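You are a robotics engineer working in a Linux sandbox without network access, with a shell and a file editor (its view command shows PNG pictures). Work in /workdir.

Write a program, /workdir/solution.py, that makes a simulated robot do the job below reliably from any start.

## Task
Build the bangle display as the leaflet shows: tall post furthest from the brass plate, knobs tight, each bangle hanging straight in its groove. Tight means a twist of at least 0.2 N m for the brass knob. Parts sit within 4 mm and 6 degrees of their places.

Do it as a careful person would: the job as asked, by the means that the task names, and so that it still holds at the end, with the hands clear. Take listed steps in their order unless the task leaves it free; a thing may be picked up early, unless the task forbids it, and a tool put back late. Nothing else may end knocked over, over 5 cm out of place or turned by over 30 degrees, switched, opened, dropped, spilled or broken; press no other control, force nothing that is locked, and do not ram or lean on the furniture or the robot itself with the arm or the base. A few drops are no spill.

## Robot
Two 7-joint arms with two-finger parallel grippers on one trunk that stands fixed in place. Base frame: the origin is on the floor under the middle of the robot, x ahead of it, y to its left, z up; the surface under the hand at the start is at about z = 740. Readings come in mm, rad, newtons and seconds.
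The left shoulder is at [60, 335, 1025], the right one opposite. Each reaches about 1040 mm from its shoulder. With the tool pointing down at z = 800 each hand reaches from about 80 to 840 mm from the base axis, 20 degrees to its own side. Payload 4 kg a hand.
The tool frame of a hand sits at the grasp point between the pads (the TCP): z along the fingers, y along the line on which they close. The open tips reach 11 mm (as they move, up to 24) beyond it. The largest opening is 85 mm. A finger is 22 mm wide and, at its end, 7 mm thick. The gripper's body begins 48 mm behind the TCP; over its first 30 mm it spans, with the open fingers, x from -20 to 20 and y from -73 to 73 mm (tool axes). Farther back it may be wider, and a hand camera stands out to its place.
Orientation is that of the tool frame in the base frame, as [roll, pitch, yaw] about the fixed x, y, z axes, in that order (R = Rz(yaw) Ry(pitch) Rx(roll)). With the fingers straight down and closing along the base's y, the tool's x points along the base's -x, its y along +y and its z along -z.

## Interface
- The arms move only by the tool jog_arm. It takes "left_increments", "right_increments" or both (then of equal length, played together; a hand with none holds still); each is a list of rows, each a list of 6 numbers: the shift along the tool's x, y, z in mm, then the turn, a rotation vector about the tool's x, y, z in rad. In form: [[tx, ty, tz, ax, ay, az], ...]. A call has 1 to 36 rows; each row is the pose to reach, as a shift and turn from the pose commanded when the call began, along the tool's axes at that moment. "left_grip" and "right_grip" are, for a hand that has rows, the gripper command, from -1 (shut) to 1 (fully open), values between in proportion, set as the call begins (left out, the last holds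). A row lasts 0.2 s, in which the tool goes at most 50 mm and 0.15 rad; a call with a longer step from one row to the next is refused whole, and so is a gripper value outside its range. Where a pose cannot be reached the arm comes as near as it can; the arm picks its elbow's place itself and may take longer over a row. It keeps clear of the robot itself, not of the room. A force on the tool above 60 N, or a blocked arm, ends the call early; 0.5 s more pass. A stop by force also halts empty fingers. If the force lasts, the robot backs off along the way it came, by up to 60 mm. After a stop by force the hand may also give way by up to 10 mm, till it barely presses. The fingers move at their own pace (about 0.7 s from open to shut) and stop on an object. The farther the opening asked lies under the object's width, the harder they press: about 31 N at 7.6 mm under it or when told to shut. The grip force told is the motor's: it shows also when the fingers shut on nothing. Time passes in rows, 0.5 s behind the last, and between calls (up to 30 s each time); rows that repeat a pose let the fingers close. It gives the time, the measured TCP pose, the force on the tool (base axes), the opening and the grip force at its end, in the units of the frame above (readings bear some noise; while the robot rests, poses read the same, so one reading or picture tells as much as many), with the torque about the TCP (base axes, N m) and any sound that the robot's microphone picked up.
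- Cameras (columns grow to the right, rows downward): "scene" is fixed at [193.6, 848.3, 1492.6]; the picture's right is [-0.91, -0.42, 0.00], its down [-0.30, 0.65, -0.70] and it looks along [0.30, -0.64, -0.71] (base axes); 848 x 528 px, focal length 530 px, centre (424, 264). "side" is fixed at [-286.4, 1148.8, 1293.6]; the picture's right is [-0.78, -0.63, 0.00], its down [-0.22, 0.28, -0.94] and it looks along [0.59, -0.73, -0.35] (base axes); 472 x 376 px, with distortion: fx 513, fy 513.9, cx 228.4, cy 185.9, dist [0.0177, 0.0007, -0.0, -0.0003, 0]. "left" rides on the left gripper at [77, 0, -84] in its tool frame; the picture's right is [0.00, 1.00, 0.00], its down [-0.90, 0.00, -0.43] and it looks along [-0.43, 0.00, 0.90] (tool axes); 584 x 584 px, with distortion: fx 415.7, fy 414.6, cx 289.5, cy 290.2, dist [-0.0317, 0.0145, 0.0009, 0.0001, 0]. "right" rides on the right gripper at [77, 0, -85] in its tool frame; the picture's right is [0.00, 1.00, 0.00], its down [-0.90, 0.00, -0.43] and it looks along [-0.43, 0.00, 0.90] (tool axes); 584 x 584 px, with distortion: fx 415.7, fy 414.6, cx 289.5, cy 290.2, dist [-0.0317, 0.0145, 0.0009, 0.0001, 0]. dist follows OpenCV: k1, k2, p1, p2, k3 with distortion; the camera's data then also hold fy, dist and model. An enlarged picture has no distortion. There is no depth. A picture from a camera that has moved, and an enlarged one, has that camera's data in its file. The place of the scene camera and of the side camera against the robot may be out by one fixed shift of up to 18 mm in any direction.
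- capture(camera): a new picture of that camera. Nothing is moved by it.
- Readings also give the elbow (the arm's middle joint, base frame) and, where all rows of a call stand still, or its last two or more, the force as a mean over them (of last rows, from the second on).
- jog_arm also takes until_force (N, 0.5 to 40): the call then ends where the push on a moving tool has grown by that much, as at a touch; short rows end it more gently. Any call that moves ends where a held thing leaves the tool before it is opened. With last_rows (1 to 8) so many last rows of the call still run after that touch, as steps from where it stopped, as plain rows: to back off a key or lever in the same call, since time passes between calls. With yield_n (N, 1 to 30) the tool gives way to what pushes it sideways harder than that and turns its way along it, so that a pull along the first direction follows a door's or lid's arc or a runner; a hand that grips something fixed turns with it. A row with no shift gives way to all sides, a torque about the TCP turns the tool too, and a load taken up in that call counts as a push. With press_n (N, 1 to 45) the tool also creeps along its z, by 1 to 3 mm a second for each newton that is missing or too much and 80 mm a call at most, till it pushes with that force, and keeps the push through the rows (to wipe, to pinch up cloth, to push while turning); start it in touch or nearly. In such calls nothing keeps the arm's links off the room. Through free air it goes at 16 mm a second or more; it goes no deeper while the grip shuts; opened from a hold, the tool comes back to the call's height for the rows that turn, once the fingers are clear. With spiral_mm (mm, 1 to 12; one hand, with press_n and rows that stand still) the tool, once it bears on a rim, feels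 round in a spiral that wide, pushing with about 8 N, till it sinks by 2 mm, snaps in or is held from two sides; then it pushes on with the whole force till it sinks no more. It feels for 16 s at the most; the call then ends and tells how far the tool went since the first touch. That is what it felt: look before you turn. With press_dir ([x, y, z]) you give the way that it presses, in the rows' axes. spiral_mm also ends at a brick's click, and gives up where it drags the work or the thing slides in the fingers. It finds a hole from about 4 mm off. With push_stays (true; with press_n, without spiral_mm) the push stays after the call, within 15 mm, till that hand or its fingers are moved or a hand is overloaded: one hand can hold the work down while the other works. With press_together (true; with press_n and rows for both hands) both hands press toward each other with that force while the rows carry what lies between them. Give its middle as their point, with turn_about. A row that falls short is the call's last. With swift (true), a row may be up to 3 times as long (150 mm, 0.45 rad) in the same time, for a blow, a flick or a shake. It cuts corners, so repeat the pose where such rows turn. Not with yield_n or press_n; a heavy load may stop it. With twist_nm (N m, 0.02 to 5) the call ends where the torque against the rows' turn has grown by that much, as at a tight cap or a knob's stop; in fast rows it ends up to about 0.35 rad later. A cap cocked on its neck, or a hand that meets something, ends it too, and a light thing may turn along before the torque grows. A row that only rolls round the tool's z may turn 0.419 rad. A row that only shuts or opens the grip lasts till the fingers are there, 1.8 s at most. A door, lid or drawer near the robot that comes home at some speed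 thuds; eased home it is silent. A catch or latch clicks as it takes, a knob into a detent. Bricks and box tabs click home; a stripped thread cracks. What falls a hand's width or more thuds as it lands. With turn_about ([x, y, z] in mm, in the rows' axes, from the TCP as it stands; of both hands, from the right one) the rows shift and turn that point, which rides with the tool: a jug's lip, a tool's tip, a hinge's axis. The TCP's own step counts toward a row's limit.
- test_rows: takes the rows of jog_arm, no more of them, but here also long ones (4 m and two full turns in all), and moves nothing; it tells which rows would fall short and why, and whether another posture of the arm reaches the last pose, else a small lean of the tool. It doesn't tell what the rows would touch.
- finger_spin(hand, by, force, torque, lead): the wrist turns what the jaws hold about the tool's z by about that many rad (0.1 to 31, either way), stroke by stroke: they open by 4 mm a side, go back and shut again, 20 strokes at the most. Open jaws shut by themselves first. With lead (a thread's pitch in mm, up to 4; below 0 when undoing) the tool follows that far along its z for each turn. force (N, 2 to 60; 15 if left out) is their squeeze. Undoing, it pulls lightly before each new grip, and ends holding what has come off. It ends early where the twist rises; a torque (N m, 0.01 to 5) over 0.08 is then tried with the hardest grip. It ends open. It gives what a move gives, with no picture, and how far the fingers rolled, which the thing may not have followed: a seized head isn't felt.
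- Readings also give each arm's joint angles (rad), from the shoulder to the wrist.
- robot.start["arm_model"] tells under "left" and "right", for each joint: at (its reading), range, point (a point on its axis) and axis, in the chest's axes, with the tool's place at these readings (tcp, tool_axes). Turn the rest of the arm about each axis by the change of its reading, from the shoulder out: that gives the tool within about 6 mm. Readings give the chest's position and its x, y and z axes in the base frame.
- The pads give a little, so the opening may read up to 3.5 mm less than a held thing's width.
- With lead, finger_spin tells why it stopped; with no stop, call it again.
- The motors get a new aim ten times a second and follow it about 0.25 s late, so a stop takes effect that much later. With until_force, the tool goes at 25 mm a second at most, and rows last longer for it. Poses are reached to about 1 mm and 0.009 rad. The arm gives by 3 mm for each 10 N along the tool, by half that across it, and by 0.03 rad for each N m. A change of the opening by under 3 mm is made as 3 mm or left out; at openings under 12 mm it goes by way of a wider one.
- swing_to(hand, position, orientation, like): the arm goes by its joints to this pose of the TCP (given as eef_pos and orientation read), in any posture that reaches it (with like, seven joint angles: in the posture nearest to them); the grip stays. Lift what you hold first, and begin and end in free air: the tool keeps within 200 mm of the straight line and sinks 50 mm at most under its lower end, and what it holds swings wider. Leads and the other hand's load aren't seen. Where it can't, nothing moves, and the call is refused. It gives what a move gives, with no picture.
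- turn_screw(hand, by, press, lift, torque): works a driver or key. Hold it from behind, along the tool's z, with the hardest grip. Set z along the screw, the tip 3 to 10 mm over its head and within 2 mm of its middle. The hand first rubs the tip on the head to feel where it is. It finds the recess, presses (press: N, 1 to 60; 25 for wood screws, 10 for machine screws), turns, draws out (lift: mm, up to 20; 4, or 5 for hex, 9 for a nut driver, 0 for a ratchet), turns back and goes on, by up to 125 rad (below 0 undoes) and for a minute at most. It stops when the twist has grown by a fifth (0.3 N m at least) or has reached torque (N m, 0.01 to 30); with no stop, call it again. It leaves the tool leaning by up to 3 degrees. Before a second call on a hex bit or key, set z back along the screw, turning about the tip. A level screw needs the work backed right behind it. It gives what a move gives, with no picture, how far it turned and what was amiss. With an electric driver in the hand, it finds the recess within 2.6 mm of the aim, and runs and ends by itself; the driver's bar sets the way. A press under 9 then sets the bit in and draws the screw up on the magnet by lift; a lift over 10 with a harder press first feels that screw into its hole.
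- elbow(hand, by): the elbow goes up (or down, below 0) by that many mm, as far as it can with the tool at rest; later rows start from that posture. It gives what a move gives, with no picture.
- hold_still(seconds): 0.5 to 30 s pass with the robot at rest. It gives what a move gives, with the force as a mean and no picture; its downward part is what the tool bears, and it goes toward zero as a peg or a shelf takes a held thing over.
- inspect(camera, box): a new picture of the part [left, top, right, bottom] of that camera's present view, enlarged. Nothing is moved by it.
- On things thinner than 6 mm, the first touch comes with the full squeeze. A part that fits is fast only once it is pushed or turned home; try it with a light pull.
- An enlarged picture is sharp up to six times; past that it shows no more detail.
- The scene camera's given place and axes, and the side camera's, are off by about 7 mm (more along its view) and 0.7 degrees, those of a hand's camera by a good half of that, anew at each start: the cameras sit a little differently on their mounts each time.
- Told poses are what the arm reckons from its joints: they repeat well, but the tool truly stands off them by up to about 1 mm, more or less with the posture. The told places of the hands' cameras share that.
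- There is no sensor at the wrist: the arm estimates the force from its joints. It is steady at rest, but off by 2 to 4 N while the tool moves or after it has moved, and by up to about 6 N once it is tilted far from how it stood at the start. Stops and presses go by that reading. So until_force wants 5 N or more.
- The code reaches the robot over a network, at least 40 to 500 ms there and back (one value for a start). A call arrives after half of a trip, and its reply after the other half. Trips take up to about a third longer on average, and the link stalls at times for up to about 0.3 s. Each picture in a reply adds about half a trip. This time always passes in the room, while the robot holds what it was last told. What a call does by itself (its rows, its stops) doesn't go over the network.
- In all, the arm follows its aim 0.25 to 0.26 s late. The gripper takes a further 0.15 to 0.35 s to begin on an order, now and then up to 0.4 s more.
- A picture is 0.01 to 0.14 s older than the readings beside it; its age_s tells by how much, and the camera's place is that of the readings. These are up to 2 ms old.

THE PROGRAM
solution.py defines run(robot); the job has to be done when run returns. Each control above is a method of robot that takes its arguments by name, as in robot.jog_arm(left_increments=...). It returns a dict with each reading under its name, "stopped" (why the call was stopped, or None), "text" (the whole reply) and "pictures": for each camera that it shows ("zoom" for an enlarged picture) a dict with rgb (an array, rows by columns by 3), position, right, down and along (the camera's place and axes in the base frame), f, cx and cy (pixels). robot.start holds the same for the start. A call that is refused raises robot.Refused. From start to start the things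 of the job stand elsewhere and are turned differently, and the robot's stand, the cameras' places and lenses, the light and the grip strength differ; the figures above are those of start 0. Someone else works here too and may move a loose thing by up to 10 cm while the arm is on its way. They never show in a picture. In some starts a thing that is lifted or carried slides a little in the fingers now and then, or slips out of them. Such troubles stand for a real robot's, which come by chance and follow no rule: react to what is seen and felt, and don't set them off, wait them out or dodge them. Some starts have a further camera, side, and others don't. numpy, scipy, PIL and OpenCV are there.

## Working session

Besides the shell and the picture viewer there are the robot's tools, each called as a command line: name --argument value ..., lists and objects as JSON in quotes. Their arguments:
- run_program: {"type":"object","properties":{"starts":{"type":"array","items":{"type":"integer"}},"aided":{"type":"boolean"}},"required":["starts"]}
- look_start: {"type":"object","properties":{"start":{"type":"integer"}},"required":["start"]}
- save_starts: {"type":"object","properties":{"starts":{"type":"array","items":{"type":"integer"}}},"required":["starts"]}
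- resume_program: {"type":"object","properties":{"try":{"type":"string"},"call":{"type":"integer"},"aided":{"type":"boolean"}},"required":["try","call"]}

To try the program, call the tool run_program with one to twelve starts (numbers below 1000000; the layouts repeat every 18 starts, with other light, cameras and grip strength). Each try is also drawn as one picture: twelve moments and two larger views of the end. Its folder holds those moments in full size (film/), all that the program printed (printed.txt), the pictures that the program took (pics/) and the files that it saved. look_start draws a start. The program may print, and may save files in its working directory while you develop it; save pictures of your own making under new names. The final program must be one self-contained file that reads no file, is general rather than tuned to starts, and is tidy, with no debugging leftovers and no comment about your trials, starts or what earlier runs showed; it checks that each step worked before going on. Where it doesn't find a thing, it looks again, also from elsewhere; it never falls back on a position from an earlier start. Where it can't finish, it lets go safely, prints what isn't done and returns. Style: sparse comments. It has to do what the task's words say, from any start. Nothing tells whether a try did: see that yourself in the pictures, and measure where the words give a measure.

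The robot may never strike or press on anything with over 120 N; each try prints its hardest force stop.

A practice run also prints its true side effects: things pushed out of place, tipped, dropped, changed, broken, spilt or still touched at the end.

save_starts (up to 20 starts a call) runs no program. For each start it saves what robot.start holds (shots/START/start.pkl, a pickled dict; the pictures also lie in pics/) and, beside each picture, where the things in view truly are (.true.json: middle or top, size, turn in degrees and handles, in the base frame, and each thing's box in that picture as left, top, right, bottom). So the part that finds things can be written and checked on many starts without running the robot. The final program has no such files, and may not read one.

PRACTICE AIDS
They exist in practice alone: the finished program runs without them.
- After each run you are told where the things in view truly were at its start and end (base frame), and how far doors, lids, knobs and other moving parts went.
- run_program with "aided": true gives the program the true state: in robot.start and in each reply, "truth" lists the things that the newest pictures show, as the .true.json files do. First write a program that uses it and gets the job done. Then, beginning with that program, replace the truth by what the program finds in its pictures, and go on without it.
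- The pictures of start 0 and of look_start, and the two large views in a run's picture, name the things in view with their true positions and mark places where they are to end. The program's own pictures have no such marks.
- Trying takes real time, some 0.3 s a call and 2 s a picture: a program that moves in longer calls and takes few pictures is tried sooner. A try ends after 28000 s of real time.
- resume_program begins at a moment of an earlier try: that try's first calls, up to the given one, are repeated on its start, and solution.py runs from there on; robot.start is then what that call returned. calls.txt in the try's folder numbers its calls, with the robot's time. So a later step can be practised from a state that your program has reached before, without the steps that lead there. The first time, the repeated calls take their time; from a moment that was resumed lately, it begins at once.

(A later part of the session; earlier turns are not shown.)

```bash
cd /workdir; cat src/a_base.py src/b_see.py
```

```text
"""Builds the bangle display with the left arm, guided by that hand's camera. Lengths are in mm."""
from collections import Counter, namedtuple
from contextlib import suppress

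import cv2
import numpy as np
from scipy.linalg import eigh
from scipy.ndimage import gaussian_filter1d
from scipy.optimize import least_squares, minimize
from scipy.spatial.distance import cdist
from scipy.spatial.transform import Rotation

TABLE_Z = 740.0
TRAY_TOP = 6.0
PLINTH = (260.0, 160.0, 30.0)
SOCKET_Y, SOCKET_WIDTH, SOCKET_DEPTH = 48.0, 20.7, 21.0
RACK_TOP, RACK_FLOOR = 30.0, 10.0
POST_WIDTH, TENON_WIDTH, TENON_LENGTH, STUD_LENGTH = 20.0, 14.0, 35.0, 11.0
HUB = (40.0, 40.0, 36.0)
BAR_END, BAR_RADIUS, GROOVE_RADIUS = 130.0, 18.0, 15.0
GROOVES = (45.0, 78.0, 111.0)
KNOB_RADIUS, KNURL, KNOB_HEIGHT = 13.0, 10.0, 21.5
RING_RADIUS, BEAD_RADIUS = 35.0, 5.0
RING_STAND, BOX_TOP = 46.0, 35.0
RING_SAG = 15.0

# The leaflet: each post's length, its bar's height over the table, its side of the plinth (the brass plate is at -y)
# and its bangles from the hub outward.
Tier = namedtuple('Tier', 'name length height side colours')
TIERS = (Tier('short', 110.0, 137.0, -1, ('green', 'blue', 'purple')),
         Tier('tall', 200.0, 227.0, 1, ('red', 'orange', 'yellow')))

X, Y, Z = np.eye(3)
DOWN = np.diag([-1.0, 1.0, -1.0])
CAMERA_AT, CAMERA_PITCH = np.array([77.0, 0.0, -84.0]), 25.45
rad = np.radians


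def rot(vector):
    return cv2.Rodrigues(np.asarray(vector, float))[0]


def rotvec(matrix):
    return Rotation.from_matrix(matrix).as_rotvec()


def frame(place=(0, 0, 0), axes=np.eye(3)):
    pose = np.eye(4)
    pose[:3, :3], pose[:3, 3] = axes, place
    return pose


def apply(pose, points):
    return np.asarray(points, float) @ pose[:3, :3].T + pose[:3, 3]


def inverse(pose):
    return frame(-pose[:3, 3] @ pose[:3, :3], pose[:3, :3].T)


def nudged(pose, step):
    """The pose after a shift and a turn (degrees) along its own axes."""
    return pose @ frame(step[:3], rot(rad(step[3:])))


def shifted(pose, by):
    return frame(pose[:3, 3] + by, pose[:3, :3])


def at_height(pose, z):
    return shifted(pose, Z * (z - pose[2, 3]))


def flat(place, yaw):
    return frame(place, rot(Z * rad(yaw)))


def heading(vector):
    return np.degrees(np.arctan2(vector[1], vector[0]))


def upright(pose):
    return flat(pose[:3, 3], heading(pose[:3, 0]))


def turns(axis, degrees):
    return [frame(axes=rot(axis * rad(d))) for d in degrees]


def hand_pose(place, yaw, lean=0.0):
    """Fingers down. At yaw 0 the camera is on the robot's side; a lean takes the wrist away from that side."""
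    return frame(place, rot(Z * rad(yaw)) @ rot(Y * rad(lean)) @ DOWN)


def unit(vectors):
    return vectors / np.maximum(np.linalg.norm(vectors, axis=-1, keepdims=True), 1e-9)


def apart(a, b):
    return np.linalg.norm(a[:3, 3] - b[:3, 3])


def turned(a, b):
    return np.degrees(np.arccos(np.clip(((a[:3, :3] * b[:3, :3]).sum() - 1) / 2, -1, 1)))


def angle(a, b):
    return np.degrees(np.arccos(np.clip(unit(a) @ unit(b), -1, 1)))


def ramp(value, zero, one):
    return np.clip((value - zero) / (one - zero), 0, 1)


def grid(xs, ys, zs):
    return np.stack(np.meshgrid(xs, ys, zs), -1).reshape(-1, 3).astype(float)


def circle(radius, z, count=24):
    turn = np.linspace(0, 2 * np.pi, count, endpoint=False)
    return np.c_[radius * np.cos(turn), radius * np.sin(turn), np.full(count, float(z))]


def square(width, z, y=0.0):
    return np.array([[-1, -1, 0], [1, -1, 0], [1, 1, 0], [-1, 1, 0]]) * width / 2 + (0, y, z)


def block(length, width, low, high):
    return grid((-length / 2, length / 2), (-width / 2, width / 2), (low, high))


# ---------------------------------------------------------------- pictures

# Hue, its tolerance, and the saturations at which a colour begins and is sure.
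TINTS = {'red': (2, 7, .5, .62), 'orange': (20, 6, .68, .76), 'yellow': (46, 10, .62, .72),
         'green': (115, 22, .32, .42), 'blue': (222, 20, .3, .45), 'purple': (280, 22, .3, .42),
         'brass': (43, 11, .48, .6)}


def finger_hulls(opening):
    """Convex pieces of the gripper that its own camera sees, in the tool frame."""
    tip = np.interp(opening, (29, 51, 85), (24.5, 21.5, 13))
    gap = opening / 2 + 0.3
    hulls = [grid((-20, 20), (-40, 40), (-62, -56))]
    for side in (-1, 1):
        pad = np.vstack([grid((-12, 12), (gap, gap + 9), [tip]), grid((-12, 12), (gap, gap + 15), (tip - 8, tip - 60))])
        link = np.vstack([grid((-14, 14), (gap + 3, gap + 32), (tip - 38, tip - 60)), grid((-14, 14), (35, 76), (-62, -75))])
        hulls += [pad * (1, side, 1), link * (1, side, 1)]
    return hulls


class View:
    """One picture with its camera; `mount` corrects the told place of the camera on the hand."""

    def __init__(self, picture, tool, opening, mount):
        self.rgb = np.asarray(picture['rgb'])[..., :3].astype(np.float32)
        u, _, vt = np.linalg.svd(np.c_[picture['right'], picture['down'], picture['along']])
        self.told = frame(picture['position'], u @ vt)
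        self.focal = np.array([picture['f'], picture.get('fy', picture['f'])], float)
        self.middle = np.array([picture['cx'], picture['cy']], float)
        self.lens = np.array(picture.get('dist', np.zeros(5)), float)
        self.tool = tool
        self.materials = {}
        smooth = cv2.GaussianBlur(self.rgb, (0, 0), 0.7)
        tint = (smooth[..., :2] - smooth[..., 1:]) / (smooth.sum(2, keepdims=True) + 90)
        self.layers = np.dstack([self.rgb.mean(2), 420 * tint]).astype(np.float32)
        self.remount(mount)
        self.mask = np.ones(self.rgb.shape[:2], np.uint8)
        self.hide(tool, finger_hulls(opening), 1)

    def remount(self, mount):
        self.pose = nudged(self.told, mount)
        self.eye = self.pose[:3, 3]

    def project(self, points):
        local = (np.asarray(points, float) - self.eye) @ self.pose[:3, :3]
        depth = np.maximum(local[..., 2], 5.0)
        x, y = local[..., 0] / depth, local[..., 1] / depth
        k1, k2, p1, p2, k3 = self.lens
        r = np.minimum(x * x + y * y, 1.5)
        gain = 1 + r * (k1 + r * (k2 + r * k3))
        bent = np.stack([x * gain + 2 * p1 * x * y + p2 * (r + 2 * x * x),
                         y * gain + p1 * (r + 2 * y * y) + 2 * p2 * x * y], -1)
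        return bent * self.focal + self.middle

    def scale(self, points):
        """Pixels per mm."""
        return self.focal[0] / np.maximum((points - self.eye) @ self.pose[:3, 2], 5.0)

    def hide(self, pose, hulls, margin=3):
        for hull in hulls:
            corners = cv2.convexHull(self.project(apply(pose, hull)).clip(-2e4, 2e4).round().astype(np.int32))
            cv2.fillConvexPoly(self.mask, corners, 0)
            cv2.polylines(self.mask, [corners], True, 0, 2 * margin)

    def without(self, pose, hulls, margin=3):
        """A copy in which what these solids cover is left out."""
        other = object.__new__(View)
        other.__dict__.update(self.__dict__, mask=self.mask.copy())
        other.hide(pose, hulls, margin)
        return other

    def sees(self, pixels, border=4):
        size = np.array(self.mask.shape[::-1])
        index = pixels.round().clip(0, size - 1).astype(int)
        inside = ((pixels > border) & (pixels < size - 1 - border)).all(-1)
        return inside & (self.mask[index[..., 1], index[..., 0]] > 0)

    def material(self, name):
        """How much each pixel looks like this material, from 0 to 1."""
        if name not in self.materials:
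            smooth = cv2.GaussianBlur(self.rgb, (0, 0), 0.8) / 255
            hue, sat, val = cv2.split(cv2.cvtColor(smooth, cv2.COLOR_RGB2HSV))
            hue = (hue + 40) % 360 - 40
            if name == 'wood':
                like = (ramp(hue, 6, 12) * ramp(hue, 40, 34) * ramp(sat, .22, .35) * ramp(sat, .8, .72)
                        * np.maximum(ramp(hue, 30, 27), ramp(val, .62, .48)))
            elif name == 'velvet':
                like = ramp(sat, .36, .24) * ramp(val, .45, .65) * np.maximum(ramp(abs(hue - 40), 45, 30), ramp(sat, .1, .05))
            elif name == 'dark':
                like = ramp(val, .38, .2)
            elif name == 'edge':
                slope = np.hypot(*np.gradient(np.log(val + 0.05)))
                like = cv2.GaussianBlur(cv2.dilate(ramp(slope, .015, .045), np.ones((3, 3))), (0, 0), 1.0)
            else:
                middle, spread, weak, strong = TINTS[name]
                like = ramp(abs(hue - middle), 1.5 * spread, spread) * ramp(sat, weak, strong) * ramp(val, .06, .14)
                if name == 'brass':
                    like *= ramp(val, .35, .5)
            self.materials[name] = like.astype(np.float32)
        return self.materials[name]

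    def sample(self, name, points, unseen=0.0):
        pixels = self.project(points).astype(np.float32)
        rows = pixels.reshape(-1, pixels.shape[-2], 2)
        like = cv2.remap(self.material(name), rows[..., 0], rows[..., 1], cv2.INTER_LINEAR).reshape(pixels.shape[:-1])
        return np.where(self.sees(pixels, 1), like, unseen)

    def contrast(self, pixels, normals):
        """How plainly an edge crosses these normals at these pixels, from 0 to 1."""
        if 'slopes' not in self.materials:
            smooth = cv2.GaussianBlur(self.layers, (0, 0), 1.0)
            du, dv = (cv2.Sobel(smooth, -1, k, 1 - k, scale=0.125) for k in (1, 0))
            self.materials['slopes'] = np.dstack([(du * du).sum(2), 2 * (du * dv).sum(2), (dv * dv).sum(2)])
        pixels = pixels.astype(np.float32)
        tensor = cv2.remap(self.materials['slopes'], pixels[..., 0], pixels[..., 1], cv2.INTER_LINEAR)
        u, v = normals.T.astype(np.float32)
        across = (tensor * np.c_[u * u, u * v, v * v]).sum(2)
        return np.maximum(2 * across - tensor[..., 0] - tensor[..., 2], 0) / (across + 40)

    def edges(self, points, tangents, reach):
        """The strongest edge across each outline point: its pixel, the normal, the offset and the strength."""
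        start = self.project(points)
        along = unit(self.project(points + 0.2 * tangents) - start)
        normal = np.c_[-along[:, 1], along[:, 0]]
        steps = np.arange(-reach - 2, reach + 2.01, 0.5)
        spots = (start[:, None, None] + steps[None, :, None, None] * normal[:, None, None]
                 + np.arange(-2, 3)[None, None, :, None] * along[:, None, None]).astype(np.float32)
        spots = spots.reshape(len(start), -1, 2)
        profile = cv2.remap(self.layers, spots[..., 0], spots[..., 1], cv2.INTER_LINEAR, borderMode=cv2.BORDER_REPLICATE)
        profile = profile.reshape(len(start), len(steps), 5, 3).mean(2)
        slope = np.linalg.norm(gaussian_filter1d(profile, 1.6, axis=1, order=1), axis=2)
        usable = self.sees(start[:, None] + steps[None, :, None] * normal[:, None], 1)
        best = (slope * usable * (1 - 0.3 * (steps / (reach + 2)) ** 2))[:, 4:-4].argmax(1) + 4
        before, peak, after = (slope[np.arange(len(start)), best + k] for k in (-1, 0, 1))
        offset = steps[best] + 0.5 * np.clip(0.5 * (before - after) / np.minimum(before - 2 * peak + after, -1e-6), -1, 1)
        return start + offset[:, None] * normal, normal, offset, peak


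# ---------------------------------------------------------------- shapes of the parts

def along_path(corners, spacing, closed=True):
    """Points and tangents along a polygon, keeping a little off its sharp corners."""
    corners = np.asarray(corners, float)
    if closed:
        corners = np.vstack([corners, corners[:1]])
    lengths = np.linalg.norm(np.diff(corners, axis=0), axis=1)
    ends = np.cumsum(lengths)
    count = max(4, int(ends[-1] / spacing))
    marks = (np.arange(count) + 0.5) * ends[-1] / count
    index = np.searchsorted(ends, marks)
    left = ends[index] - marks
    tangents = unit(corners[index + 1] - corners[index])
    keep = (lengths[index] < 3 * spacing) | (np.minimum(left, lengths[index] - left) > 0.5 * spacing)
    return np.hstack([corners[index + 1] - tangents * left[:, None], tangents])[keep]


def silhouette(view, pose, hulls, spacing):
    """The outline of a union of convex solids, as rows of point and tangent in their frame."""
    pixels = [view.project(apply(pose, hull)).astype(np.float32) for hull in hulls]
    order = [cv2.convexHull(p, returnPoints=False).ravel() for p in pixels]
    rows = []
    for i, hull in enumerate(hulls):
        path = along_path(hull[order[i]], spacing[i])
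        spots = view.project(apply(pose, path[:, :3]))
        free = [all(cv2.pointPolygonTest(pixels[k][order[k]], tuple(spot), True) < -1.5
                    for k in range(len(hulls)) if k != i) for spot in spots.tolist()]
        rows.append(path[free])
    return np.vstack(rows)


def balls(centres, radius):
    return np.c_[centres, np.broadcast_to(radius, len(centres))]


def attitudes(heights, yaws=(0,), tilts=(np.eye(4),)):
    """Poses over the origin at these heights above the table."""
    return [flat((0, 0, TABLE_Z + z), yaw) @ tilt for z in heights for yaw in yaws for tilt in tilts]


def taken(lying, lean, depth, tip=24.5):
    """The pose in the tool frame of a part that lies so, when the leaning fingers reach that far below the origin."""
    lowest = np.array([-11.0 * bool(lean), 0, tip])
    return inverse(hand_pose((0, 0, -depth), 0, lean) @ frame(-lowest)) @ lying


class Pads:
    """The free edges of the wide open pads, in the tool frame."""

    def outline(self, view, pose):
        return np.vstack([along_path(np.array(edge) * (1, side, 1), 2, closed=False) for side in (-1, 1)
                          for edge in ([(-7, 42.5, 11), (7, 42.5, 11)], [(-10.6, 42.5, 6), (-10.6, 42.5, -22)])])


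class Plinth:
    """Its frame is in the middle of its top, x along its length."""
    hulls = [block(*PLINTH[:2], -PLINTH[2], 0)]
    balls = balls(along_path(square(2, -15) * (115, 65, 1), 15)[:, :3], 15)
    rests = attitudes([PLINTH[2]], range(0, 180, 4))
    marks = [('wood', grid(np.linspace(-120, 120, 9), (-70, -35, 0, 35, 70), [0]), 1.0),
             ('wood', along_path(square(2, 0) * (152, 102, 0), 25)[:, :3], -1.0),
             ('dark', grid((-4, 4), (-52, -44, 44, 52), [0]), 0.1)]

    def outline(self, view, pose):
        sockets = [along_path(square(SOCKET_WIDTH, 0, side * SOCKET_Y), 3.5) for side in (-1, 1)]
        return np.vstack([silhouette(view, pose, self.hulls, [7])] + sockets)


class Socket:
    def outline(self, view, pose):
        return along_path(square(SOCKET_WIDTH, 0), 1.0)


Fit = namedtuple('Fit', 'pose quality')

# A way to hold a part: its pose in the tool frame, the jaws' width on it and their opening round it, how far they reach
# over it, how much short of that still holds, from how far it is looked at, and whether it can be fitted so.
Grip = namedtuple('Grip', 'held width opening overlap spare standoff final')
LYING = frame(axes=rot(Y * rad(90)))


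def best_of(fits):
    return max(fits, key=lambda fit: fit.quality, default=Fit(None, 0.0))


class Part:
    """What is known of a kind of part.
< truncated lines 358-491 >
...p.vstack([circle(r, side * x) for x, r in self.profile[-3:]])[:, ::-1]
            end = silhouette(view, pose, [cap], [2])
            rows.append(end[side * end[:, 0] > BAR_END - 3.5])
        rows = np.vstack(rows)
        rows = rows[view.without(pose, [self.hub]).sees(view.project(apply(pose, rows[:, :3])))]
        return np.vstack([rows, self.hub_top(pose)])

    def in_hand(self, view, guess, doubt):
        return self.fit([view], guess, doubt * np.array([3, 0.3, 2, 0.3, 2.5, 0.3]), view.tool)


class Knob(Part):
    """Its frame is in the middle of its underside."""
    kind, lift, cell, plain, faint, tolerance = 'knob', 35.0, 2.0, 0.6, 0.5, 4.0
    centre = Z * 9.0
    likes = turns(Z, range(0, 360, 15))
    variants = turns(Y, (0, 180)) + [turn @ tilt for turn in turns(Z, range(0, 360, 45)) for tilt in turns(Y, (45, 90, 135))]
    near, adrift, play = (4, 4, 0.4, 0.1, 0.1, 0.01), (2, 2, 2, 10, 10, 0.01), (0.3, 0.3, 3, 0.1, 0.1, 0.01)
    rests, strays = attitudes([RACK_TOP]), [attitudes(range(0, 49, 6))]
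    lays = [frame(Z * 11) @ tilt @ frame(-Z * 9) for tilt in turns(Y, (0, 15, 35, 90))]
    grips = [Grip(frame((0, 0, 26), DOWN), 25.0, 38.0, 20.0, 3.0, 60.0, True)] + [
        Grip(taken(turns(Y, [tilt])[0] @ frame(-Z * 7), lean, 10), 25.0, 38.0, 28.0, 6.0, 60.0, False)
        for tilt, lean in ((90, 35), (90, 0), (-90, 0), (180, 45), (-90, 35))]
    hulls = [np.vstack([circle(KNOB_RADIUS, 0, 32)] + [circle(KNOB_RADIUS * np.cos(a), KNURL + (KNOB_HEIGHT - KNURL) * np.sin(a), 32)
                                                       for a in np.linspace(0, 1.5, 7)])]
    balls = balls([centre], 14)
    marks = [('brass', np.vstack([circle(6, 12, 8), circle(10, 12, 12)]), 1.0), ('brass', circle(21, 10, 16), -1.0)]

    def outline(self, view, pose):
        return silhouette(view, pose, self.hulls, [1.2])

    def examine(self, views, guess):
        fit = super().examine(views, guess)
        if fit.pose[2, 2] > np.cos(rad(18)):
            return self.fit(views, frame(apply(fit.pose, self.centre) - self.centre), (1, 1, 1, 0.1, 0.1, 0.01))
        return fit

    def in_hand(self, view, guess, doubt):
        return self.fit([view], guess, doubt * np.array([2.5, 0.3, 0.7, 0.1, 0.5, 0.01]))


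class Ring(Part):
    """A bangle; its frame is in its middle, x along its axis."""
    lift, cell, plain, faint, sure, seen, tolerance = 90.0, 3.0, 0.55, 0.35, 0.68, 0.55, 3.5
    likes = [flip @ turn for flip in turns(Z, (0, 180)) for turn in turns(X, range(0, 360, 5))]
    near, adrift, play = (3, 3, 0, 0, 1, 2), (4, 4, 4, 0, 8, 8), (4, 2, 2, 0, 4, 4)
    rests = attitudes([RING_STAND], range(0, 180, 6))
    strays = [attitudes(range(5, 96, 10), range(0, 360, 12), turns(Y, (0, 15, 30, 45, 65, 90))),
              attitudes([tier.height - RING_SAG for tier in TIERS], range(0, 180, 6))]
    lays = [frame(Z * BEAD_RADIUS) @ LYING, frame(Z * (RING_RADIUS + BEAD_RADIUS))]
    grips = [Grip(frame((0, 0, 53), np.c_[Y, X, -Z]), 2 * BEAD_RADIUS, 20.0, 13.0, 2.0, 50.0, True)] + [
        Grip(taken(LYING, lean, 4, tip=13.5), 2 * (RING_RADIUS + BEAD_RADIUS), 85.0, 16.0, 4.0, 70.0, bool(lean)) for lean in (50, 0)]
    line = circle(RING_RADIUS, 0, 60)[:, ::-1]
    hulls = [np.vstack([circle(RING_RADIUS + BEAD_RADIUS * np.cos(a) - 0.15, BEAD_RADIUS * np.sin(a), 60)
                        for a in np.linspace(-np.pi / 2, np.pi / 2, 11)])[:, ::-1]]
    balls = balls(line[::3], 6)

    def __init__(self, colour):
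        self.colour, self.kind = colour, f'{colour} bangle'
        arc = self.line[::3][self.line[::3, 2] > -1]
        self.marks = [(colour, arc, 1.0), (colour, np.vstack([arc + 13 * X, arc - 13 * X]), -1.0),
                      (colour, grid([0], (-52, 52), [0]), -0.3)]

    @property
    def stray_marks(self):
        arc = self.line[::3][self.line[::3, 2] > -20]
        return [(self.colour, arc, 1.0), (self.colour, np.vstack([arc + 13 * X, arc - 13 * X, 0.62 * arc, 1.38 * arc])[::3], -0.8)]

    def outline(self, view, pose):
        """Seen edge-on, the two ends of the row of beads."""
        rows = silhouette(view, pose, self.hulls, [0.5])
        return rows[abs(rows[:, 3]) > 0.6]

    def fit(self, views, guess, doubt, about=None):
        in_slot = abs(guess[2, 3] - TABLE_Z - RING_STAND) < 7 and abs(guess[2, 0]) < 0.3
        return fit_ring(views, self.colour, guess, doubt, about, TABLE_Z + BOX_TOP * in_slot)

    def spot(self, views, guess):
        return self.fit(views, guess, (3, 5, 0, 0, 1.5, 4))

    def edge_on(self, view, pose):
        return abs(pose[:3, 0] @ unit(pose[:3, 3] - view.eye)) < 0.3

    def by_ends(self, view, rough, doubt):
        ends = fit_edges([view], self, rough.pose, np.r_[doubt, 0.01, 0.01, 0.01])
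        return Fit(ends.pose if ends.quality > 0.5 else rough.pose, rough.quality)

    def locate(self, view, guess):
        rough = fit_ring([view], self.colour, guess, self.near, upright(guess))
        return self.by_ends(view, rough, (0.2, 2.5, 0.3)) if self.edge_on(view, guess) else rough

    def in_hand(self, view, guess, doubt):
        if not self.edge_on(view, guess):
            return fit_ring([view], self.colour, guess, (3 * doubt, 0.5, 2 * doubt, 0, 6 * doubt, 0), view.tool)
        rough = fit_ring([view], self.colour, guess, (0.7, 4 * doubt, 0, 0, 0, 0.7))
        return self.by_ends(view, rough, (0.3, 3 * doubt, 0.7 * doubt))


POSTS = {tier: Post(tier) for tier in TIERS}
BAR, KNOB = Bar(), Knob()
RINGS = {colour: Ring(colour) for tier in TIERS for colour in tier.colours}


# ---------------------------------------------------------------- finding parts

FAINT = 0.8


def search(views, marks, poses, around, reach, cell, count=5):
    """Slides these poses of a part over the table, and gives the places where the pictures best show its materials."""
    points = np.vstack([points for _, points, _ in marks])
    names = [name for name, points, _ in marks for _ in points]
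    weights = [weight / len(points) for _, points, weight in marks for _ in points]
    pad, size = int(max(np.hypot(*apply(pose, points).T[:2]).max() for pose in poses) / cell) + 2, 2 * int(reach / cell) + 1
    xs, ys = (around[k] + cell * (np.arange(size + 2 * pad) - pad - size // 2) for k in (0, 1))
    plane = np.stack(np.meshgrid(xs, ys, [0.0], indexing='ij'), -1)[:, :, 0]
    maps = {}
    best, which = np.full((size, size), -9, np.float32), np.zeros((size, size), int)
    for index, pose in enumerate(poses):
        score = np.zeros_like(best)
        for name, weight, (i, j, k) in zip(names, weights, (apply(pose, points) / (cell, cell, 2)).round().astype(int).tolist()):
            if (name, k) not in maps:
                seen = np.array([view.sample(name, plane + Z * 2 * k, np.nan) for view in views])
                maps[name, k] = ((np.nansum(seen, 0) + 0.003) / ((~np.isnan(seen)).sum(0) + 0.01)).astype(np.float32)
            score += np.float32(weight) * maps[name, k][pad + i:pad + i + size, pad + j:pad + j + size]
        which[score > best] = index
        best = np.maximum(best, score)
    found, gap = [], int(20 / cell)
    for _ in range(count):
        i, j = np.unravel_index(best.argmax(), best.shape)
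        found.append(Fit(shifted(poses[which[i, j]], (xs[pad + i], ys[pad + j], 0)), float(best[i, j])))
        best[max(i - gap, 0):i + gap + 1, max(j - gap, 0):j + gap + 1] = -9
    return found


def matches(view, part, pose, reach):
    rows = part.outline(view, pose)
    rows = rows[view.sees(view.project(apply(pose, rows[:, :3])))]
    if not len(rows):
        return np.zeros((0, 3)), np.zeros((0, 2)), np.zeros((0, 2)), np.zeros(0), np.zeros(0)
    return (rows[:, :3],) + view.edges(apply(pose, rows[:, :3]), rows[:, 3:] @ pose[:3, :3].T, reach)


def snap(views, part, posed):
    """The step that puts most of the outline on edges, tried over the three directions that move it most."""
    tracks = []
    for view in views:
        points, _, normals, _, _ = matches(view, part, posed(np.zeros(6)), 1)
        if len(points):
            every = 1 + len(points) // 150
            points, normals = points[::every], normals[::every]
            pixels = view.project(apply(posed(np.zeros(6)), points))
            moves = np.array([view.project(apply(posed(0.1 * d), points)) - pixels for d in np.eye(6)]) * 10
            tracks.append((view, pixels, normals, moves))
    if not tracks:
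        return np.zeros(6)
    across = np.hstack([(moves * normals).sum(2) for _, _, normals, moves in tracks])
    sizes, directions = np.linalg.eigh(across @ across.T / across.shape[1])
    counts = np.minimum(np.sqrt(np.maximum(sizes[3:], 0)) * 1.7, (5, 14, 22)).astype(int)
    steps = grid(*(np.arange(-n, n + 1) * 2 / max(n, 1) for n in counts)) @ directions[:, 3:].T
    score = sum(view.contrast(pixels + np.tensordot(steps, moves, 1), normals).sum(1) for view, pixels, normals, moves in tracks)
    return steps[(score * (1 - 0.012 * (steps ** 2).sum(1))).argmax()]


def varied(guess, doubt, about):
    """The guess as a function of six steps, each a multiple of its doubt along or about an axis of `about`."""
    about = guess if about is None else about
    doubt, back = np.asarray(doubt, float), inverse(about) @ guess
    return lambda step: nudged(about, step * doubt) @ back


def fit_edges(views, part, guess, doubt, about=None):
    """Draws a part's outline onto the edges in the pictures.

    The quality is the share of the outline that lies on edges, taken in the direction that is worst supported.
    """
    posed = varied(guess, doubt, about)

    def misses(step):
        pose = posed(step)
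        return np.concatenate([((view.project(apply(pose, points)) - pixels) * normals).sum(1)
                               for view, (points, pixels, normals, _, _) in zip(views, found)])

    step = snap(views, part, posed)
    for reach in (6, 4, 3, 2, 5):
        found = [matches(view, part, posed(step), reach) for view in views]
        strong = np.concatenate([f[4] for f in found]) > FAINT
        if strong.sum() < 12:
            return Fit(guess, 0.0)
        miss = misses(step)
        slopes = np.array([(misses(step + 0.01 * d) - miss) / 0.01 for d in np.eye(6)]).T
        change = np.zeros(6)
        for width in np.geomspace(reach, max(reach / 5, 0.5), 8):
            weights = 0.3 * strong / (width ** 2 + (miss + slopes @ change) ** 2)
            change = -np.linalg.solve(slopes.T * weights @ slopes + np.eye(6), slopes.T * weights @ miss + step)
        previous, step = step, step + change
    scales = np.concatenate([view.scale(apply(guess, f[0])) for view, f in zip(views, found)])
    good = strong & (abs(miss) < np.clip(0.6 * scales, 1.3, 2.5))
    support = eigh(slopes[good].T @ slopes[good] + 30 * np.eye(6), slopes.T @ slopes + 30 * np.eye(6), eigvals_only=True)
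    return Fit(posed(previous), float(min(good.mean(), 0.5 * (good.mean() + support[0]))))


def fit_ring(views, colour, guess, doubt, about=None, floor=0.0):
    """Lays a drawn bangle, as far as it is above `floor`, over the pixels of its colour; the quality is how well they agree."""
    free, stepped = np.flatnonzero(doubt), varied(guess, doubt, about)
    gains = [np.where(view.mask > 0, view.material(colour) - 0.45, 0).astype(np.float32) for view in views]

    def posed(values):
        return stepped(values @ np.eye(6)[free])

    def cover(pose):
        points = apply(pose, Ring.line)
        points = points[points[:, 2] > floor]
        gain = area = 0.0
        for view, gains_here in zip(views if len(points) else [], gains):
            pixels, radii = view.project(points), 0.88 * BEAD_RADIUS * view.scale(points)
            low = np.maximum((pixels - radii[:, None]).min(0) - 2, 0).astype(int)
            high = np.minimum((pixels + radii[:, None]).max(0) + 3, view.mask.shape[::-1]).astype(int)
            if (high <= low).any():
                continue
            drawn = np.zeros((high - low)[::-1], np.uint8)
            for (u, v), radius in zip(((pixels - low) * 16).astype(int).tolist(), (radii * 16 - 8).astype(int).tolist()):
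                cv2.circle(drawn, (u, v), max(radius, 1), 255, -1, cv2.LINE_AA, 4)
            window = np.s_[low[1]:high[1], low[0]:high[0]]
            size = 255 * view.scale(guess[:3, 3]) ** 2
            gain += float((drawn * gains_here[window]).sum()) / size
            area += float((drawn * view.mask[window]).sum()) / size
        return gain, area

    values = np.zeros(len(free))
    for size in (0.7, 0.2):
        simplex = values + size * np.vstack([np.zeros(len(free)), np.eye(len(free))])
        values = minimize(lambda v: 3 * v @ v - cover(posed(v))[0], values, method='Nelder-Mead',
                          options=dict(initial_simplex=simplex, xatol=0.02, fatol=0.3, maxfev=200)).x
    gain, area = cover(posed(values))
    return Fit(posed(values), 0.45 + gain / area if area > 150 else 0.0)


def plate_shows(view, plinth):
    """How much yellower the middle of the plinth's front is than its ends."""
    if apply(inverse(plinth), view.eye)[1] > -PLINTH[1] / 2 - 60:
        return 0.0
    tones = []
    for xs in (np.arange(-40, 41, 4), np.r_[-110:-65:4, 70:111:4]):
        pixels = view.project(apply(plinth, grid(xs, [-PLINTH[1] / 2], (-18, -15, -12))))
        pixels = pixels[view.sees(pixels)].round().astype(int)
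        if len(pixels) < 20:
            return 0.0
        red, green, blue = np.median(view.rgb[pixels[:, 1], pixels[:, 0]], axis=0) + 4
        tones.append(green * green / (red * blue))
    return float(np.log(tones[0] / tones[1]))


def calibrate(views, plinth):
    """The camera's mounting error and the plinth's pose, from views of it and of the wide open pads."""
    doubt = np.array([5, 5, 8, 1, 1, 1, 30, 30, 0.4, 0.02, 0.02, 10])
    state = np.zeros(12)
    part, pads = Plinth(), Pads()
    unmasked = [view.without(view.tool, []) for view in views]
    for view in unmasked:
        view.mask[:] = 1

    def sightings(state):
        for view in views + unmasked:
            view.remount(state[:6])
        return [(view, part, nudged(plinth, state[6:])) for view in views] + [(view, pads, view.tool) for view in unmasked]

    def misses(state):
        miss = np.concatenate([((view.project(apply(pose, points)) - pixels) * normals).sum(1)[strength > FAINT]
                               for (view, _, pose), (points, pixels, normals, _, strength) in zip(sightings(state), found)])
        return np.r_[np.sign(miss) * width * np.sqrt(np.log1p((miss / width) ** 2)), 2 * state / doubt]

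    for turn, reach in enumerate((16, 12, 8, 5, 8, 4, 2)):
        found = [matches(*seen, reach) for seen in sightings(state)[:None if turn > 3 else len(views)]]
        width = max(reach / 4, 0.7)
        state = least_squares(misses, state, x_scale=doubt).x
    quality = min(np.mean(abs(matches(*seen, 4)[3]) < 1.3) for seen in sightings(state)[:len(views)])
    return state[:6], Fit(nudged(plinth, state[6:]), quality)
```

```bash
cd /workdir; sed -n 222,365p src/b_see.py
```

```text
    return max(fits, key=lambda fit: fit.quality, default=Fit(None, 0.0))


class Part:
    """What is known of a kind of part.

    hulls: what it hides. balls: the room it takes. marks: its materials. likes: turns that leave it as it is.
    rests: how it is supplied. strays: groups of ways in which it may come to lie. lays: how it is best put down.
    plain, faint: the least score of its marks, as supplied and astray. sure, seen: that of a fit, to find it and to confirm it.
    near, adrift, play: the doubts of its pose before it is taken, when astray, and on the display.
    """
    count, sure, seen, tolerance = 2, 0.45, 0.4, 5.0
    centre = np.zeros(3)
    variants = [np.eye(4)]

    @property
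    def stray_marks(self):
        return self.marks

    def fit(self, views, guess, doubt, about=None):
        return fit_edges(views, self, guess, doubt, about)

    def spot(self, views, guess):
        """Fits it as it is supplied."""
        return self.fit(views, guess, self.near)

    def examine(self, views, guess):
        """Fits it however it lies."""
        middles = [guess @ frame(self.centre) @ turn for turn in self.variants]
        return best_of(self.fit(views, middle @ frame(-self.centre), self.adrift, middle) for middle in middles)

    def locate(self, view, guess):
        return self.fit([view], guess, self.near, upright(guess))


class Post(Part):
    """Its frame is in the middle of its foot."""
    count, lift, cell, plain, faint, sure = 1, 60.0, 3.0, 0.3, 0.6, 0.58
    likes, variants = turns(Z, range(0, 360, 90)), turns(Z, (0, 30, 60))
    near, adrift, play = (4, 4, 1, 0.2, 0.2, 1.5), (4, 4, 4, 3, 3, 8), (0.5, 0.5, 3, 0.7, 0.7, 1.5)
    rests = attitudes([RACK_FLOOR])

    def __init__(self, tier):
        self.kind, self.length = f'{tier.name} post', tier.length
        length, neck = tier.length, tier.length + TENON_LENGTH
        top = neck + STUD_LENGTH
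        self.centre = Z * 0.44 * top
        self.stud = np.vstack([circle(2.9, neck + 2, 12), circle(2.9, top - 0.5, 12)])
        tenon = np.vstack([block(TENON_WIDTH, TENON_WIDTH, length, neck - 2), square(TENON_WIDTH - 2, neck)])
        self.hulls = [block(POST_WIDTH, POST_WIDTH, 0, length), tenon, self.stud]
        levels = np.arange(12, top, 12)
        self.balls = balls(grid([0], [0], levels), np.interp(levels, (length - 10, length, neck), (13, 10, 6)))
        levels = np.linspace(SOCKET_DEPTH + 5, length, 7)
        self.marks = [('wood', grid([0], [0], np.r_[levels, neck - 12]), 1.0),
                      ('wood', np.vstack([circle(24, z, 6) for z in levels[::2]]), -0.6),
                      ('wood', grid([0], [0], (top + 12, top + 24)), -0.2),
                      ('brass', grid([0], [0], (top - 5, top - 1)), 0.35)]
        middle = frame(-self.centre)
        fallen = attitudes(range(10, 71, 12), range(0, 360, 4), [tilt @ middle for tilt in turns(Y, range(74, 107, 8))])
        self.strays = [attitudes([z]) for z in (0, RACK_FLOOR, PLINTH[2])] + [fallen]
        self.lays = [frame(Z * POST_WIDTH / 2) @ LYING @ middle, np.eye(4)]
        self.grips = [Grip(frame((0, 0, length + 26), DOWN), TENON_WIDTH, 36.0, 44.0, 8.0, 66.0, True),
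                      Grip(taken(LYING @ frame(-Z * min(95, length - 28)), 45, 8), POST_WIDTH, 40.0, 32.0, 6.0, 70.0, True)]
        self.grips += [Grip(taken(lying @ middle, lean, 8), POST_WIDTH, 40.0, 26.0, 6.0, 90.0, False)
                       for lean in (0, 35) for lying in turns(Y, (90, -90))]

    @property
    def stray_marks(self):
        return self.marks + [('edge', grid([0], (-10.5, 10.5), np.linspace(8, self.length - 5, 10)), 0.6)]

    def outline(self, view, pose):
        body = block(POST_WIDTH, POST_WIDTH, SOCKET_DEPTH - 0.5 if pose[2, 2] > 0.9 else 0, self.length)
        return np.vstack([silhouette(view, pose, [body, self.hulls[1]], [4, 1.5]), silhouette(view, pose, [self.stud], [1.5])])

    def spot(self, views, guess):
        return best_of(self.fit(views, guess @ turn, (3, 3, 0.5, 0.1, 0.1, 8)) for turn in self.variants)

    def in_hand(self, view, guess, doubt):
        return fit_edges([view], FreePost(self), guess, doubt * np.array([4, 0.6, 4, 0.4, 3, 1]), view.tool)


class FreePost:
    """A post with its foot in sight."""

    def __init__(self, post):
        self.post = post

    def outline(self, view, pose):
        rows = silhouette(view, pose, self.post.hulls[:1], [1.2])
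        rows = rows[((rows[:, 2] < 1) | (np.arange(len(rows)) % 3 == 0)) & (rows[:, 2] < self.post.length - 3)]
        return np.vstack([rows, silhouette(view, pose, [self.post.stud], [1])])


class Bar(Part):
    """Its frame is in the middle of the hub, x along the bar and z along the hole."""
    kind, lift, cell, plain, faint = 'bar', 60.0, 4.0, 1.4, 1.2
    likes = [flip @ turn for flip in turns(X, (0, 180)) for turn in turns(Z, (0, 180))]
    variants = turns(X, range(0, 180, 30))
    near, adrift, play = (4, 4, 3, 3, 1, 2), (4, 5, 5, 8, 3, 3), (1, 1, 3, 0.7, 0.7, 1.5)
    rests = attitudes([TRAY_TOP + BAR_RADIUS], range(0, 180, 4))
    strays = [attitudes(range(22, 71, 12), range(0, 180, 4), turns(Y, range(-18, 19, 9))),
              attitudes([tier.height + z for tier in TIERS for z in (0, 18, 36)], range(0, 180, 4))]
    lays = [frame(Z * HUB[2] / 2)] + [frame(Z * 26) @ turn for turn in turns(X, [34])]
    grips = [Grip(frame((0, 0, 12.5), DOWN), HUB[1], 52.0, 30.0, 17.0, 110.0, True),
             Grip(taken(turns(X, [90])[0], 0, 0, tip=23), HUB[2], 48.0, 22.0, 8.0, 110.0, False)]
    profile = np.array([(HUB[0] / 2, BAR_RADIUS)]
                       + [step for g in GROOVES for step in ((g - 9, BAR_RADIUS), (g, GROOVE_RADIUS), (g + 9, BAR_RADIUS))]
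                       + [(BAR_END - 3, BAR_RADIUS), (BAR_END, BAR_RADIUS - 3)])
    hub = block(*HUB[:2], -HUB[2] / 2, HUB[2] / 2)
    hulls = [hub] + [np.vstack([circle(BAR_RADIUS, x, 16) for x in ends])[:, ::-1]
                     for ends in ((HUB[0] / 2, BAR_END), (-HUB[0] / 2, -BAR_END))]
    balls = np.vstack([balls(grid(np.arange(-117, 118, 13), [0], [0]), 18.5), balls(block(22, 22, -9, 9), 11)])
    marks = [('wood', np.delete(grid((-14, 0, 14), (-14, 0, 14), [18]), 4, 0), 1.0),
             ('dark', grid([0], [0], [18]), 0.15),
             ('velvet', grid(np.r_[-120:-25:15, 30:125:15], (-7, 7), [10]), 1.0),
             ('velvet', grid(np.r_[-120:-25:30, 30:125:30], (-27, 27), [0]), -0.3),
             ('wood', grid((-34, 34), (-8, 8), [10]), -0.5)]

    def hub_top(self, pose):
        """The edges of the hub's upper face, with the hole unless the bar lies on its side."""
        if abs(pose[2, 2]) < abs(pose[2, 1]):
            return along_path((square(2, 1) * (HUB[0], HUB[2], np.sign(pose[2, 1]) * HUB[1]) / 2)[:, (0, 2, 1)], 2)
        z = np.sign(pose[2, 2]) * HUB[2] / 2
        return np.vstack([along_path(square(HUB[0], z), 2), along_path(square(TENON_WIDTH + 0.7, z), 1.5)])

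    def outline(self, view, pose):
        eye = apply(inverse(pose), view.eye)
        facing, distance = np.arctan2(eye[2], eye[1]), np.hypot(eye[1], eye[2])
        xs = np.arange(HUB[0] / 2 + 4.5, BAR_END - 4, 2.0)
        radii = np.interp(xs, *self.profile.T)
        slopes = (np.interp(xs + 0.1, *self.profile.T) - radii) / 0.1
        rows = []
        for side in (-1, 1):
            spread = np.arccos(np.clip((radii + slopes * (side * eye[0] - xs)) / distance, -1, 1))
            for turn in (facing - spread, facing + spread):
                out = np.c_[np.zeros(len(xs)), np.cos(turn), np.sin(turn)]
                points = side * xs[:, None] * X + radii[:, None] * out
                rows.append(np.hstack([points, unit(side * X + slopes[:, None] * out)])[abs(side * eye[0] - xs) < 1.4 * distance])
            cap = np.vstack([circle(r, side * x) for x, r in self.profile[-3:]])[:, ::-1]
            end = silhouette(view, pose, [cap], [2])
            rows.append(end[side * end[:, 0] > BAR_END - 3.5])
        rows = np.vstack(rows)
        rows = rows[view.without(pose, [self.hub]).sees(view.project(apply(pose, rows[:, :3])))]
        return np.vstack([rows, self.hub_top(pose)])
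```

```bash
cd /workdir; cat src/c_arm.py
```

```text
# ---------------------------------------------------------------- the arm

class Trouble(Exception):
    """A step that did not work out."""


class Refusal(Trouble):
    """A call that the robot would not carry out."""


def backed(tool, distance):
    return tool @ frame((0, 0, -distance))


def levelled(tool):
    """The pose without a slight sideways lean, so that both fingers are equally low."""
    lean, pads = np.arctan2(tool[2, 1], -tool[2, 2]), frame(15 * Z)
    return tool @ pads @ frame(axes=rot(X * lean)) @ inverse(pads) if abs(lean) < rad(20) else tool


def hand_balls(opening):
    tip = np.interp(opening, (29, 51, 85), (24, 21, 11))
    gap = opening / 2
    finger = np.vstack([balls(grid((-7, 0, 7), [gap + 4], [tip - 4]), 4), balls(grid((-5, 5), [gap + 6.5], tip - np.r_[13, 24, 35]), 7),
                        [(0, gap + 19, tip - 50, 14), (0, gap / 2 + 40, -50, 14), (0, 55, -72, 16)]])
    body = [(-12, 0, -56, 9), (12, 0, -56, 9), (0, 0, -72, 25), (0, 0, -105, 40), (0, 0, -150, 45), (0, 0, -200, 46),
            (0, 0, -250, 46), (0, 0, -300, 50), (84, 0, -104, 21), (56, 0, -112, 20), (-44, 0, -106, 22),
            (58, -25, -160, 27), (58, 25, -160, 27)]
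    return np.vstack([finger, finger * (1, -1, 1, 1), body])


def posture(start, hand, angles):
    """The tool's pose and the joints' places at these joint angles."""
    model = start['arm_model'][hand]
    link = frame(start['chest position'], np.array(start['chest axes']).T)
    places = []
    for point, axis, home, value in zip(np.array(model['point']), np.array(model['axis']), model['at'], angles):
        places.append(apply(link, point))
        turn = rot(unit(axis) * (value - home))
        link = link @ frame(point - turn @ point, turn)
    return link @ frame(model['tcp'], np.array(model['tool_axes']).T), places


class Arm:
    """The left arm. `aim` follows the commanded pose, since the rows of a move count from it."""

    def __init__(self, robot):
        self.robot = robot
        self.state = dict(robot.start)
        self.aim = self.pose
        self.mount = np.zeros(6)
        self.holding = None
        self.stalled = False
        tool, joints = posture(robot.start, 'left', np.zeros(7))
        self.shoulder = joints[1]
        self.links = np.linalg.norm(np.diff([joints[1], joints[3], joints[5], tool[:3, 3]], axis=0), axis=1)

    @property
    def pose(self):
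        return frame(self.state['left_eef_pos'], Rotation.from_euler('xyz', self.state['left_orientation']).as_matrix())

    @property
    def opening(self):
        return self.state['left_opening']

    def call(self, control, **arguments):
        try:
            reply = getattr(self.robot, control)(**arguments)
        except self.robot.Refused as refusal:
            raise Refusal(f'{control} was refused: {refusal}')
        self.state.update(reply)
        if reply.get('stopped'):
            self.aim = self.pose
        if self.holding and self.opening < self.holding - 5:
            self.holding = None
            raise Trouble('it slipped out of the fingers')
        return reply

    def elbow_for(self, tool, spare=10):
        """Where the elbow is at its highest for this pose, or None if the pose is out of reach."""
        upper, fore, hand = self.links
        wrist = apply(tool, (0, 0, -hand))
        span = np.linalg.norm(wrist - self.shoulder)
        if not 260 + spare < span < upper + fore - spare:
            return None
        out = (wrist - self.shoulder) / span
        along = (upper ** 2 - fore ** 2 + span ** 2) / (2 * span)
        elbow = self.shoulder + along * out + np.sqrt(upper ** 2 - along ** 2) * unit(Z - out[2] * out)
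        return elbow if angle(wrist - elbow, tool[:3, 2]) < 116 - spare / 3 else None

    def ease(self, tool):
        """By how many degrees the wrist is from straight and the upper arm from upright, where the joints wind up."""
        elbow, wrist = self.elbow_for(tool), apply(tool, (0, 0, -self.links[2]))
        forward = unit((wrist - self.shoulder) * (1, 1, 0))
        return min(angle(wrist - elbow, tool[:3, 2]), 110 - angle(elbow - self.shoulder, forward))

    def split(self, tool):
        """The wrist's roll, counted from its stop, the yaw that it gives, and the lean that is left."""
        _, _, z, w = Rotation.from_matrix(tool[:3, :3] @ DOWN).as_quat()
        bearing = heading(tool[:3, 3] - self.shoulder)
        roll = (np.degrees(2 * np.arctan2(z, w)) - bearing) % 360
        return roll, bearing + roll, rotvec(rot(-Z * rad(bearing + roll)) @ tool[:3, :3] @ DOWN)

    def reaches(self, *tools):
        for tool in tools:
            sideways = abs(90 - angle(tool[:3, 2], np.cross(Z, tool[:3, 3] - self.shoulder)))
            if self.elbow_for(tool) is None or abs(self.split(tool)[0] - 180) > 162 - 0.8 * sideways:
                return False
        return True

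    def within_reach(self, tool):
        """The pose with the wrist leaned as far as is needed to bring it into reach."""
        axis = unit(np.cross(Z, tool[:3, 3] - self.shoulder))
        for lean in sorted(range(-45, 46, 3), key=abs):
            leaned = frame(tool[:3, 3], rot(axis * rad(lean)) @ tool[:3, :3])
            if self.elbow_for(leaned, 20 if lean else 10) is not None:
                return leaned
        return tool

    def line(self, start, goal, pace, turn=0.13):
        """Poses on the straight way, eased at both ends; the wrist never rolls through its stop."""
        (_, yaw, lean), (_, last_yaw, last_lean) = self.split(start), self.split(goal)
        count = np.ceil(max(apart(start, goal) / pace, (rad(abs(last_yaw - yaw)) + np.linalg.norm(last_lean - lean)) / turn, 1))
        shares = np.arange(1, count + 1) / count if count < 3 or pace < 10 else np.r_[np.arange(0.5, count), count] / count
        return [frame(start[:3, 3] + t * (goal[:3, 3] - start[:3, 3]),
                      rot(Z * rad(yaw + t * (last_yaw - yaw))) @ rot(lean + t * (last_lean - lean)) @ DOWN) for t in shares]

    def move(self, *goals, pace=45.0, opening=None, **options):
        """Straight moves from goal to goal; tells why they were stopped, if they were."""
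        path = []
        for start, goal in zip((self.aim,) + goals, goals):
            path += self.line(start, goal, pace) + [goal] * (not options)
        if opening is not None:
            options['left_grip'] = opening / 42.5 - 1
        while path:
            rows = []
            while path and len(rows) < 36 and (not rows or np.linalg.norm(rows[-1][3:]) < 2.6):
                last = path.pop(0)
                step = inverse(self.aim) @ last
                rows.append(np.r_[step[:3, 3], rotvec(step[:3, :3])].tolist())
            self.aim = last
            stopped = self.call('jog_arm', left_increments=rows, **options).get('stopped')
            if stopped:
                return stopped
        return None

    def travel(self, *goals, **options):
        """A move through free air, which has to arrive."""
        for _ in range(2):
            stopped = self.move(*goals, **options)
            if self.give_way() or stopped:
                raise Trouble(f'the arm was stopped: {stopped or "it touches something"}')
            off = inverse(self.aim) @ self.pose
            if np.linalg.norm(off[:3, 3]) < 2 and np.linalg.norm(rotvec(off[:3, :3])) < 0.015:
                return
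            self.aim, goals = self.pose, goals[-1:]
        if apart(self.pose, goals[-1]) > 8 or turned(self.pose, goals[-1]) > 8:
            self.stalled = True
            raise Trouble('the arm fell short of its goal')

    def give_way(self):
        """Backs away from whatever pushes on the hand; tells whether anything did."""
        for turn in range(4):
            push = np.array(self.state['left_contact_force'])
            if np.linalg.norm(push) < 11:
                break
            self.aim = self.pose
            self.move(shifted(self.aim, 4 * unit(push)))
        return turn > 0

    def align(self, goal, point=(0, 0, 0), within=0.5):
        """Brings a point that rides with the tool to where this pose would have it."""
        for _ in range(4):
            error = apply(goal, point) - apply(self.pose, point)
            if np.linalg.norm(error * (1, 1, 0.4)) < within:
                return
            self.move(shifted(self.aim, error))

    def feel(self, goal, pace=5.0, force=7):
        """A slow move that ends at a touch; tells whether there was one."""
        return bool(self.move(goal, pace=pace, until_force=force))

    def rest(self, rows=2, **options):
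        return self.call('jog_arm', left_increments=[[0.0] * 6] * rows, **options)

    def press(self, force, **options):
        self.rest(4, press_n=force, press_dir=(-self.aim[2, :3]).tolist(), **options)
        self.aim = self.pose

    def roll(self, by, sink=0.0):
        count = int(np.ceil(abs(by) / 0.41))
        rows = [[0, 0, sink * k / count, 0, 0, by * k / count] for k in range(1, count + 1)]
        self.aim = self.aim @ frame((0, 0, sink), rot(Z * by))
        return self.call('jog_arm', left_increments=rows).get('stopped')

    def grip(self, opening):
        self.holding = None
        self.rest(1, left_grip=opening / 42.5 - 1)

    def raise_elbow(self):
        best = self.elbow_for(self.pose)
        if best is not None and best[2] - self.state['left_elbow'][2] > 40:
            self.call('elbow', hand='left', by=float(best[2] - self.state['left_elbow'][2]))

    def swing(self, hand, angles):
        tool = posture(self.robot.start, hand, angles)[0]
        self.call('swing_to', hand=hand, position=tool[:3, 3].tolist(), like=[float(value) for value in angles],
                  orientation=Rotation.from_matrix(tool[:3, :3]).as_euler('xyz').tolist())

    def wound_up(self):
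        return self.stalled or max(abs(self.state['left_joint angles'][joint]) for joint in (0, 2, 4)) > 2.1

    def unwind(self, is_free):
        """Swings in stages to a posture with the elbow up and the forearm untwisted, if the tool's way is free."""
        self.stalled = False
        easy = [-rad(heading(self.pose[:3, 3] - self.shoulder)), 0.15, 0, 1.3, 0, 1.69, 0]
        way = np.linspace(self.state['left_joint angles'], easy, 13)
        if is_free([posture(self.robot.start, 'left', angles)[0] for angles in way]):
            with suppress(Refusal):
                for angles in way[3::3]:
                    self.swing('left', angles)
                    self.aim = self.pose

    def look(self):
        picture = self.call('capture', camera='left')['pictures']['left']
        return View(picture, self.pose, self.opening, self.mount)

    def zoom(self, view, points):
        """An enlarged picture round these points of the present view."""
        pixels = view.project(points)
        half = max(49, np.ptp(pixels, axis=0).max() / 2 + 12)
        middle = np.clip((pixels.min(0) + pixels.max(0)) / 2, half, np.array(view.mask.shape[::-1]) - half)
        box = np.r_[middle - half, middle + half].round().astype(int).tolist()
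        return View(self.call('inspect', camera='left', box=box)['pictures']['zoom'], self.pose, self.opening, self.mount)

    def park_other(self):
        """Folds the right arm up, out of the way."""
        self.swing('right', [0.0, -0.6, 0.0, 1.2, 0.0, 1.5, self.state['right_joint angles'][6]])
```

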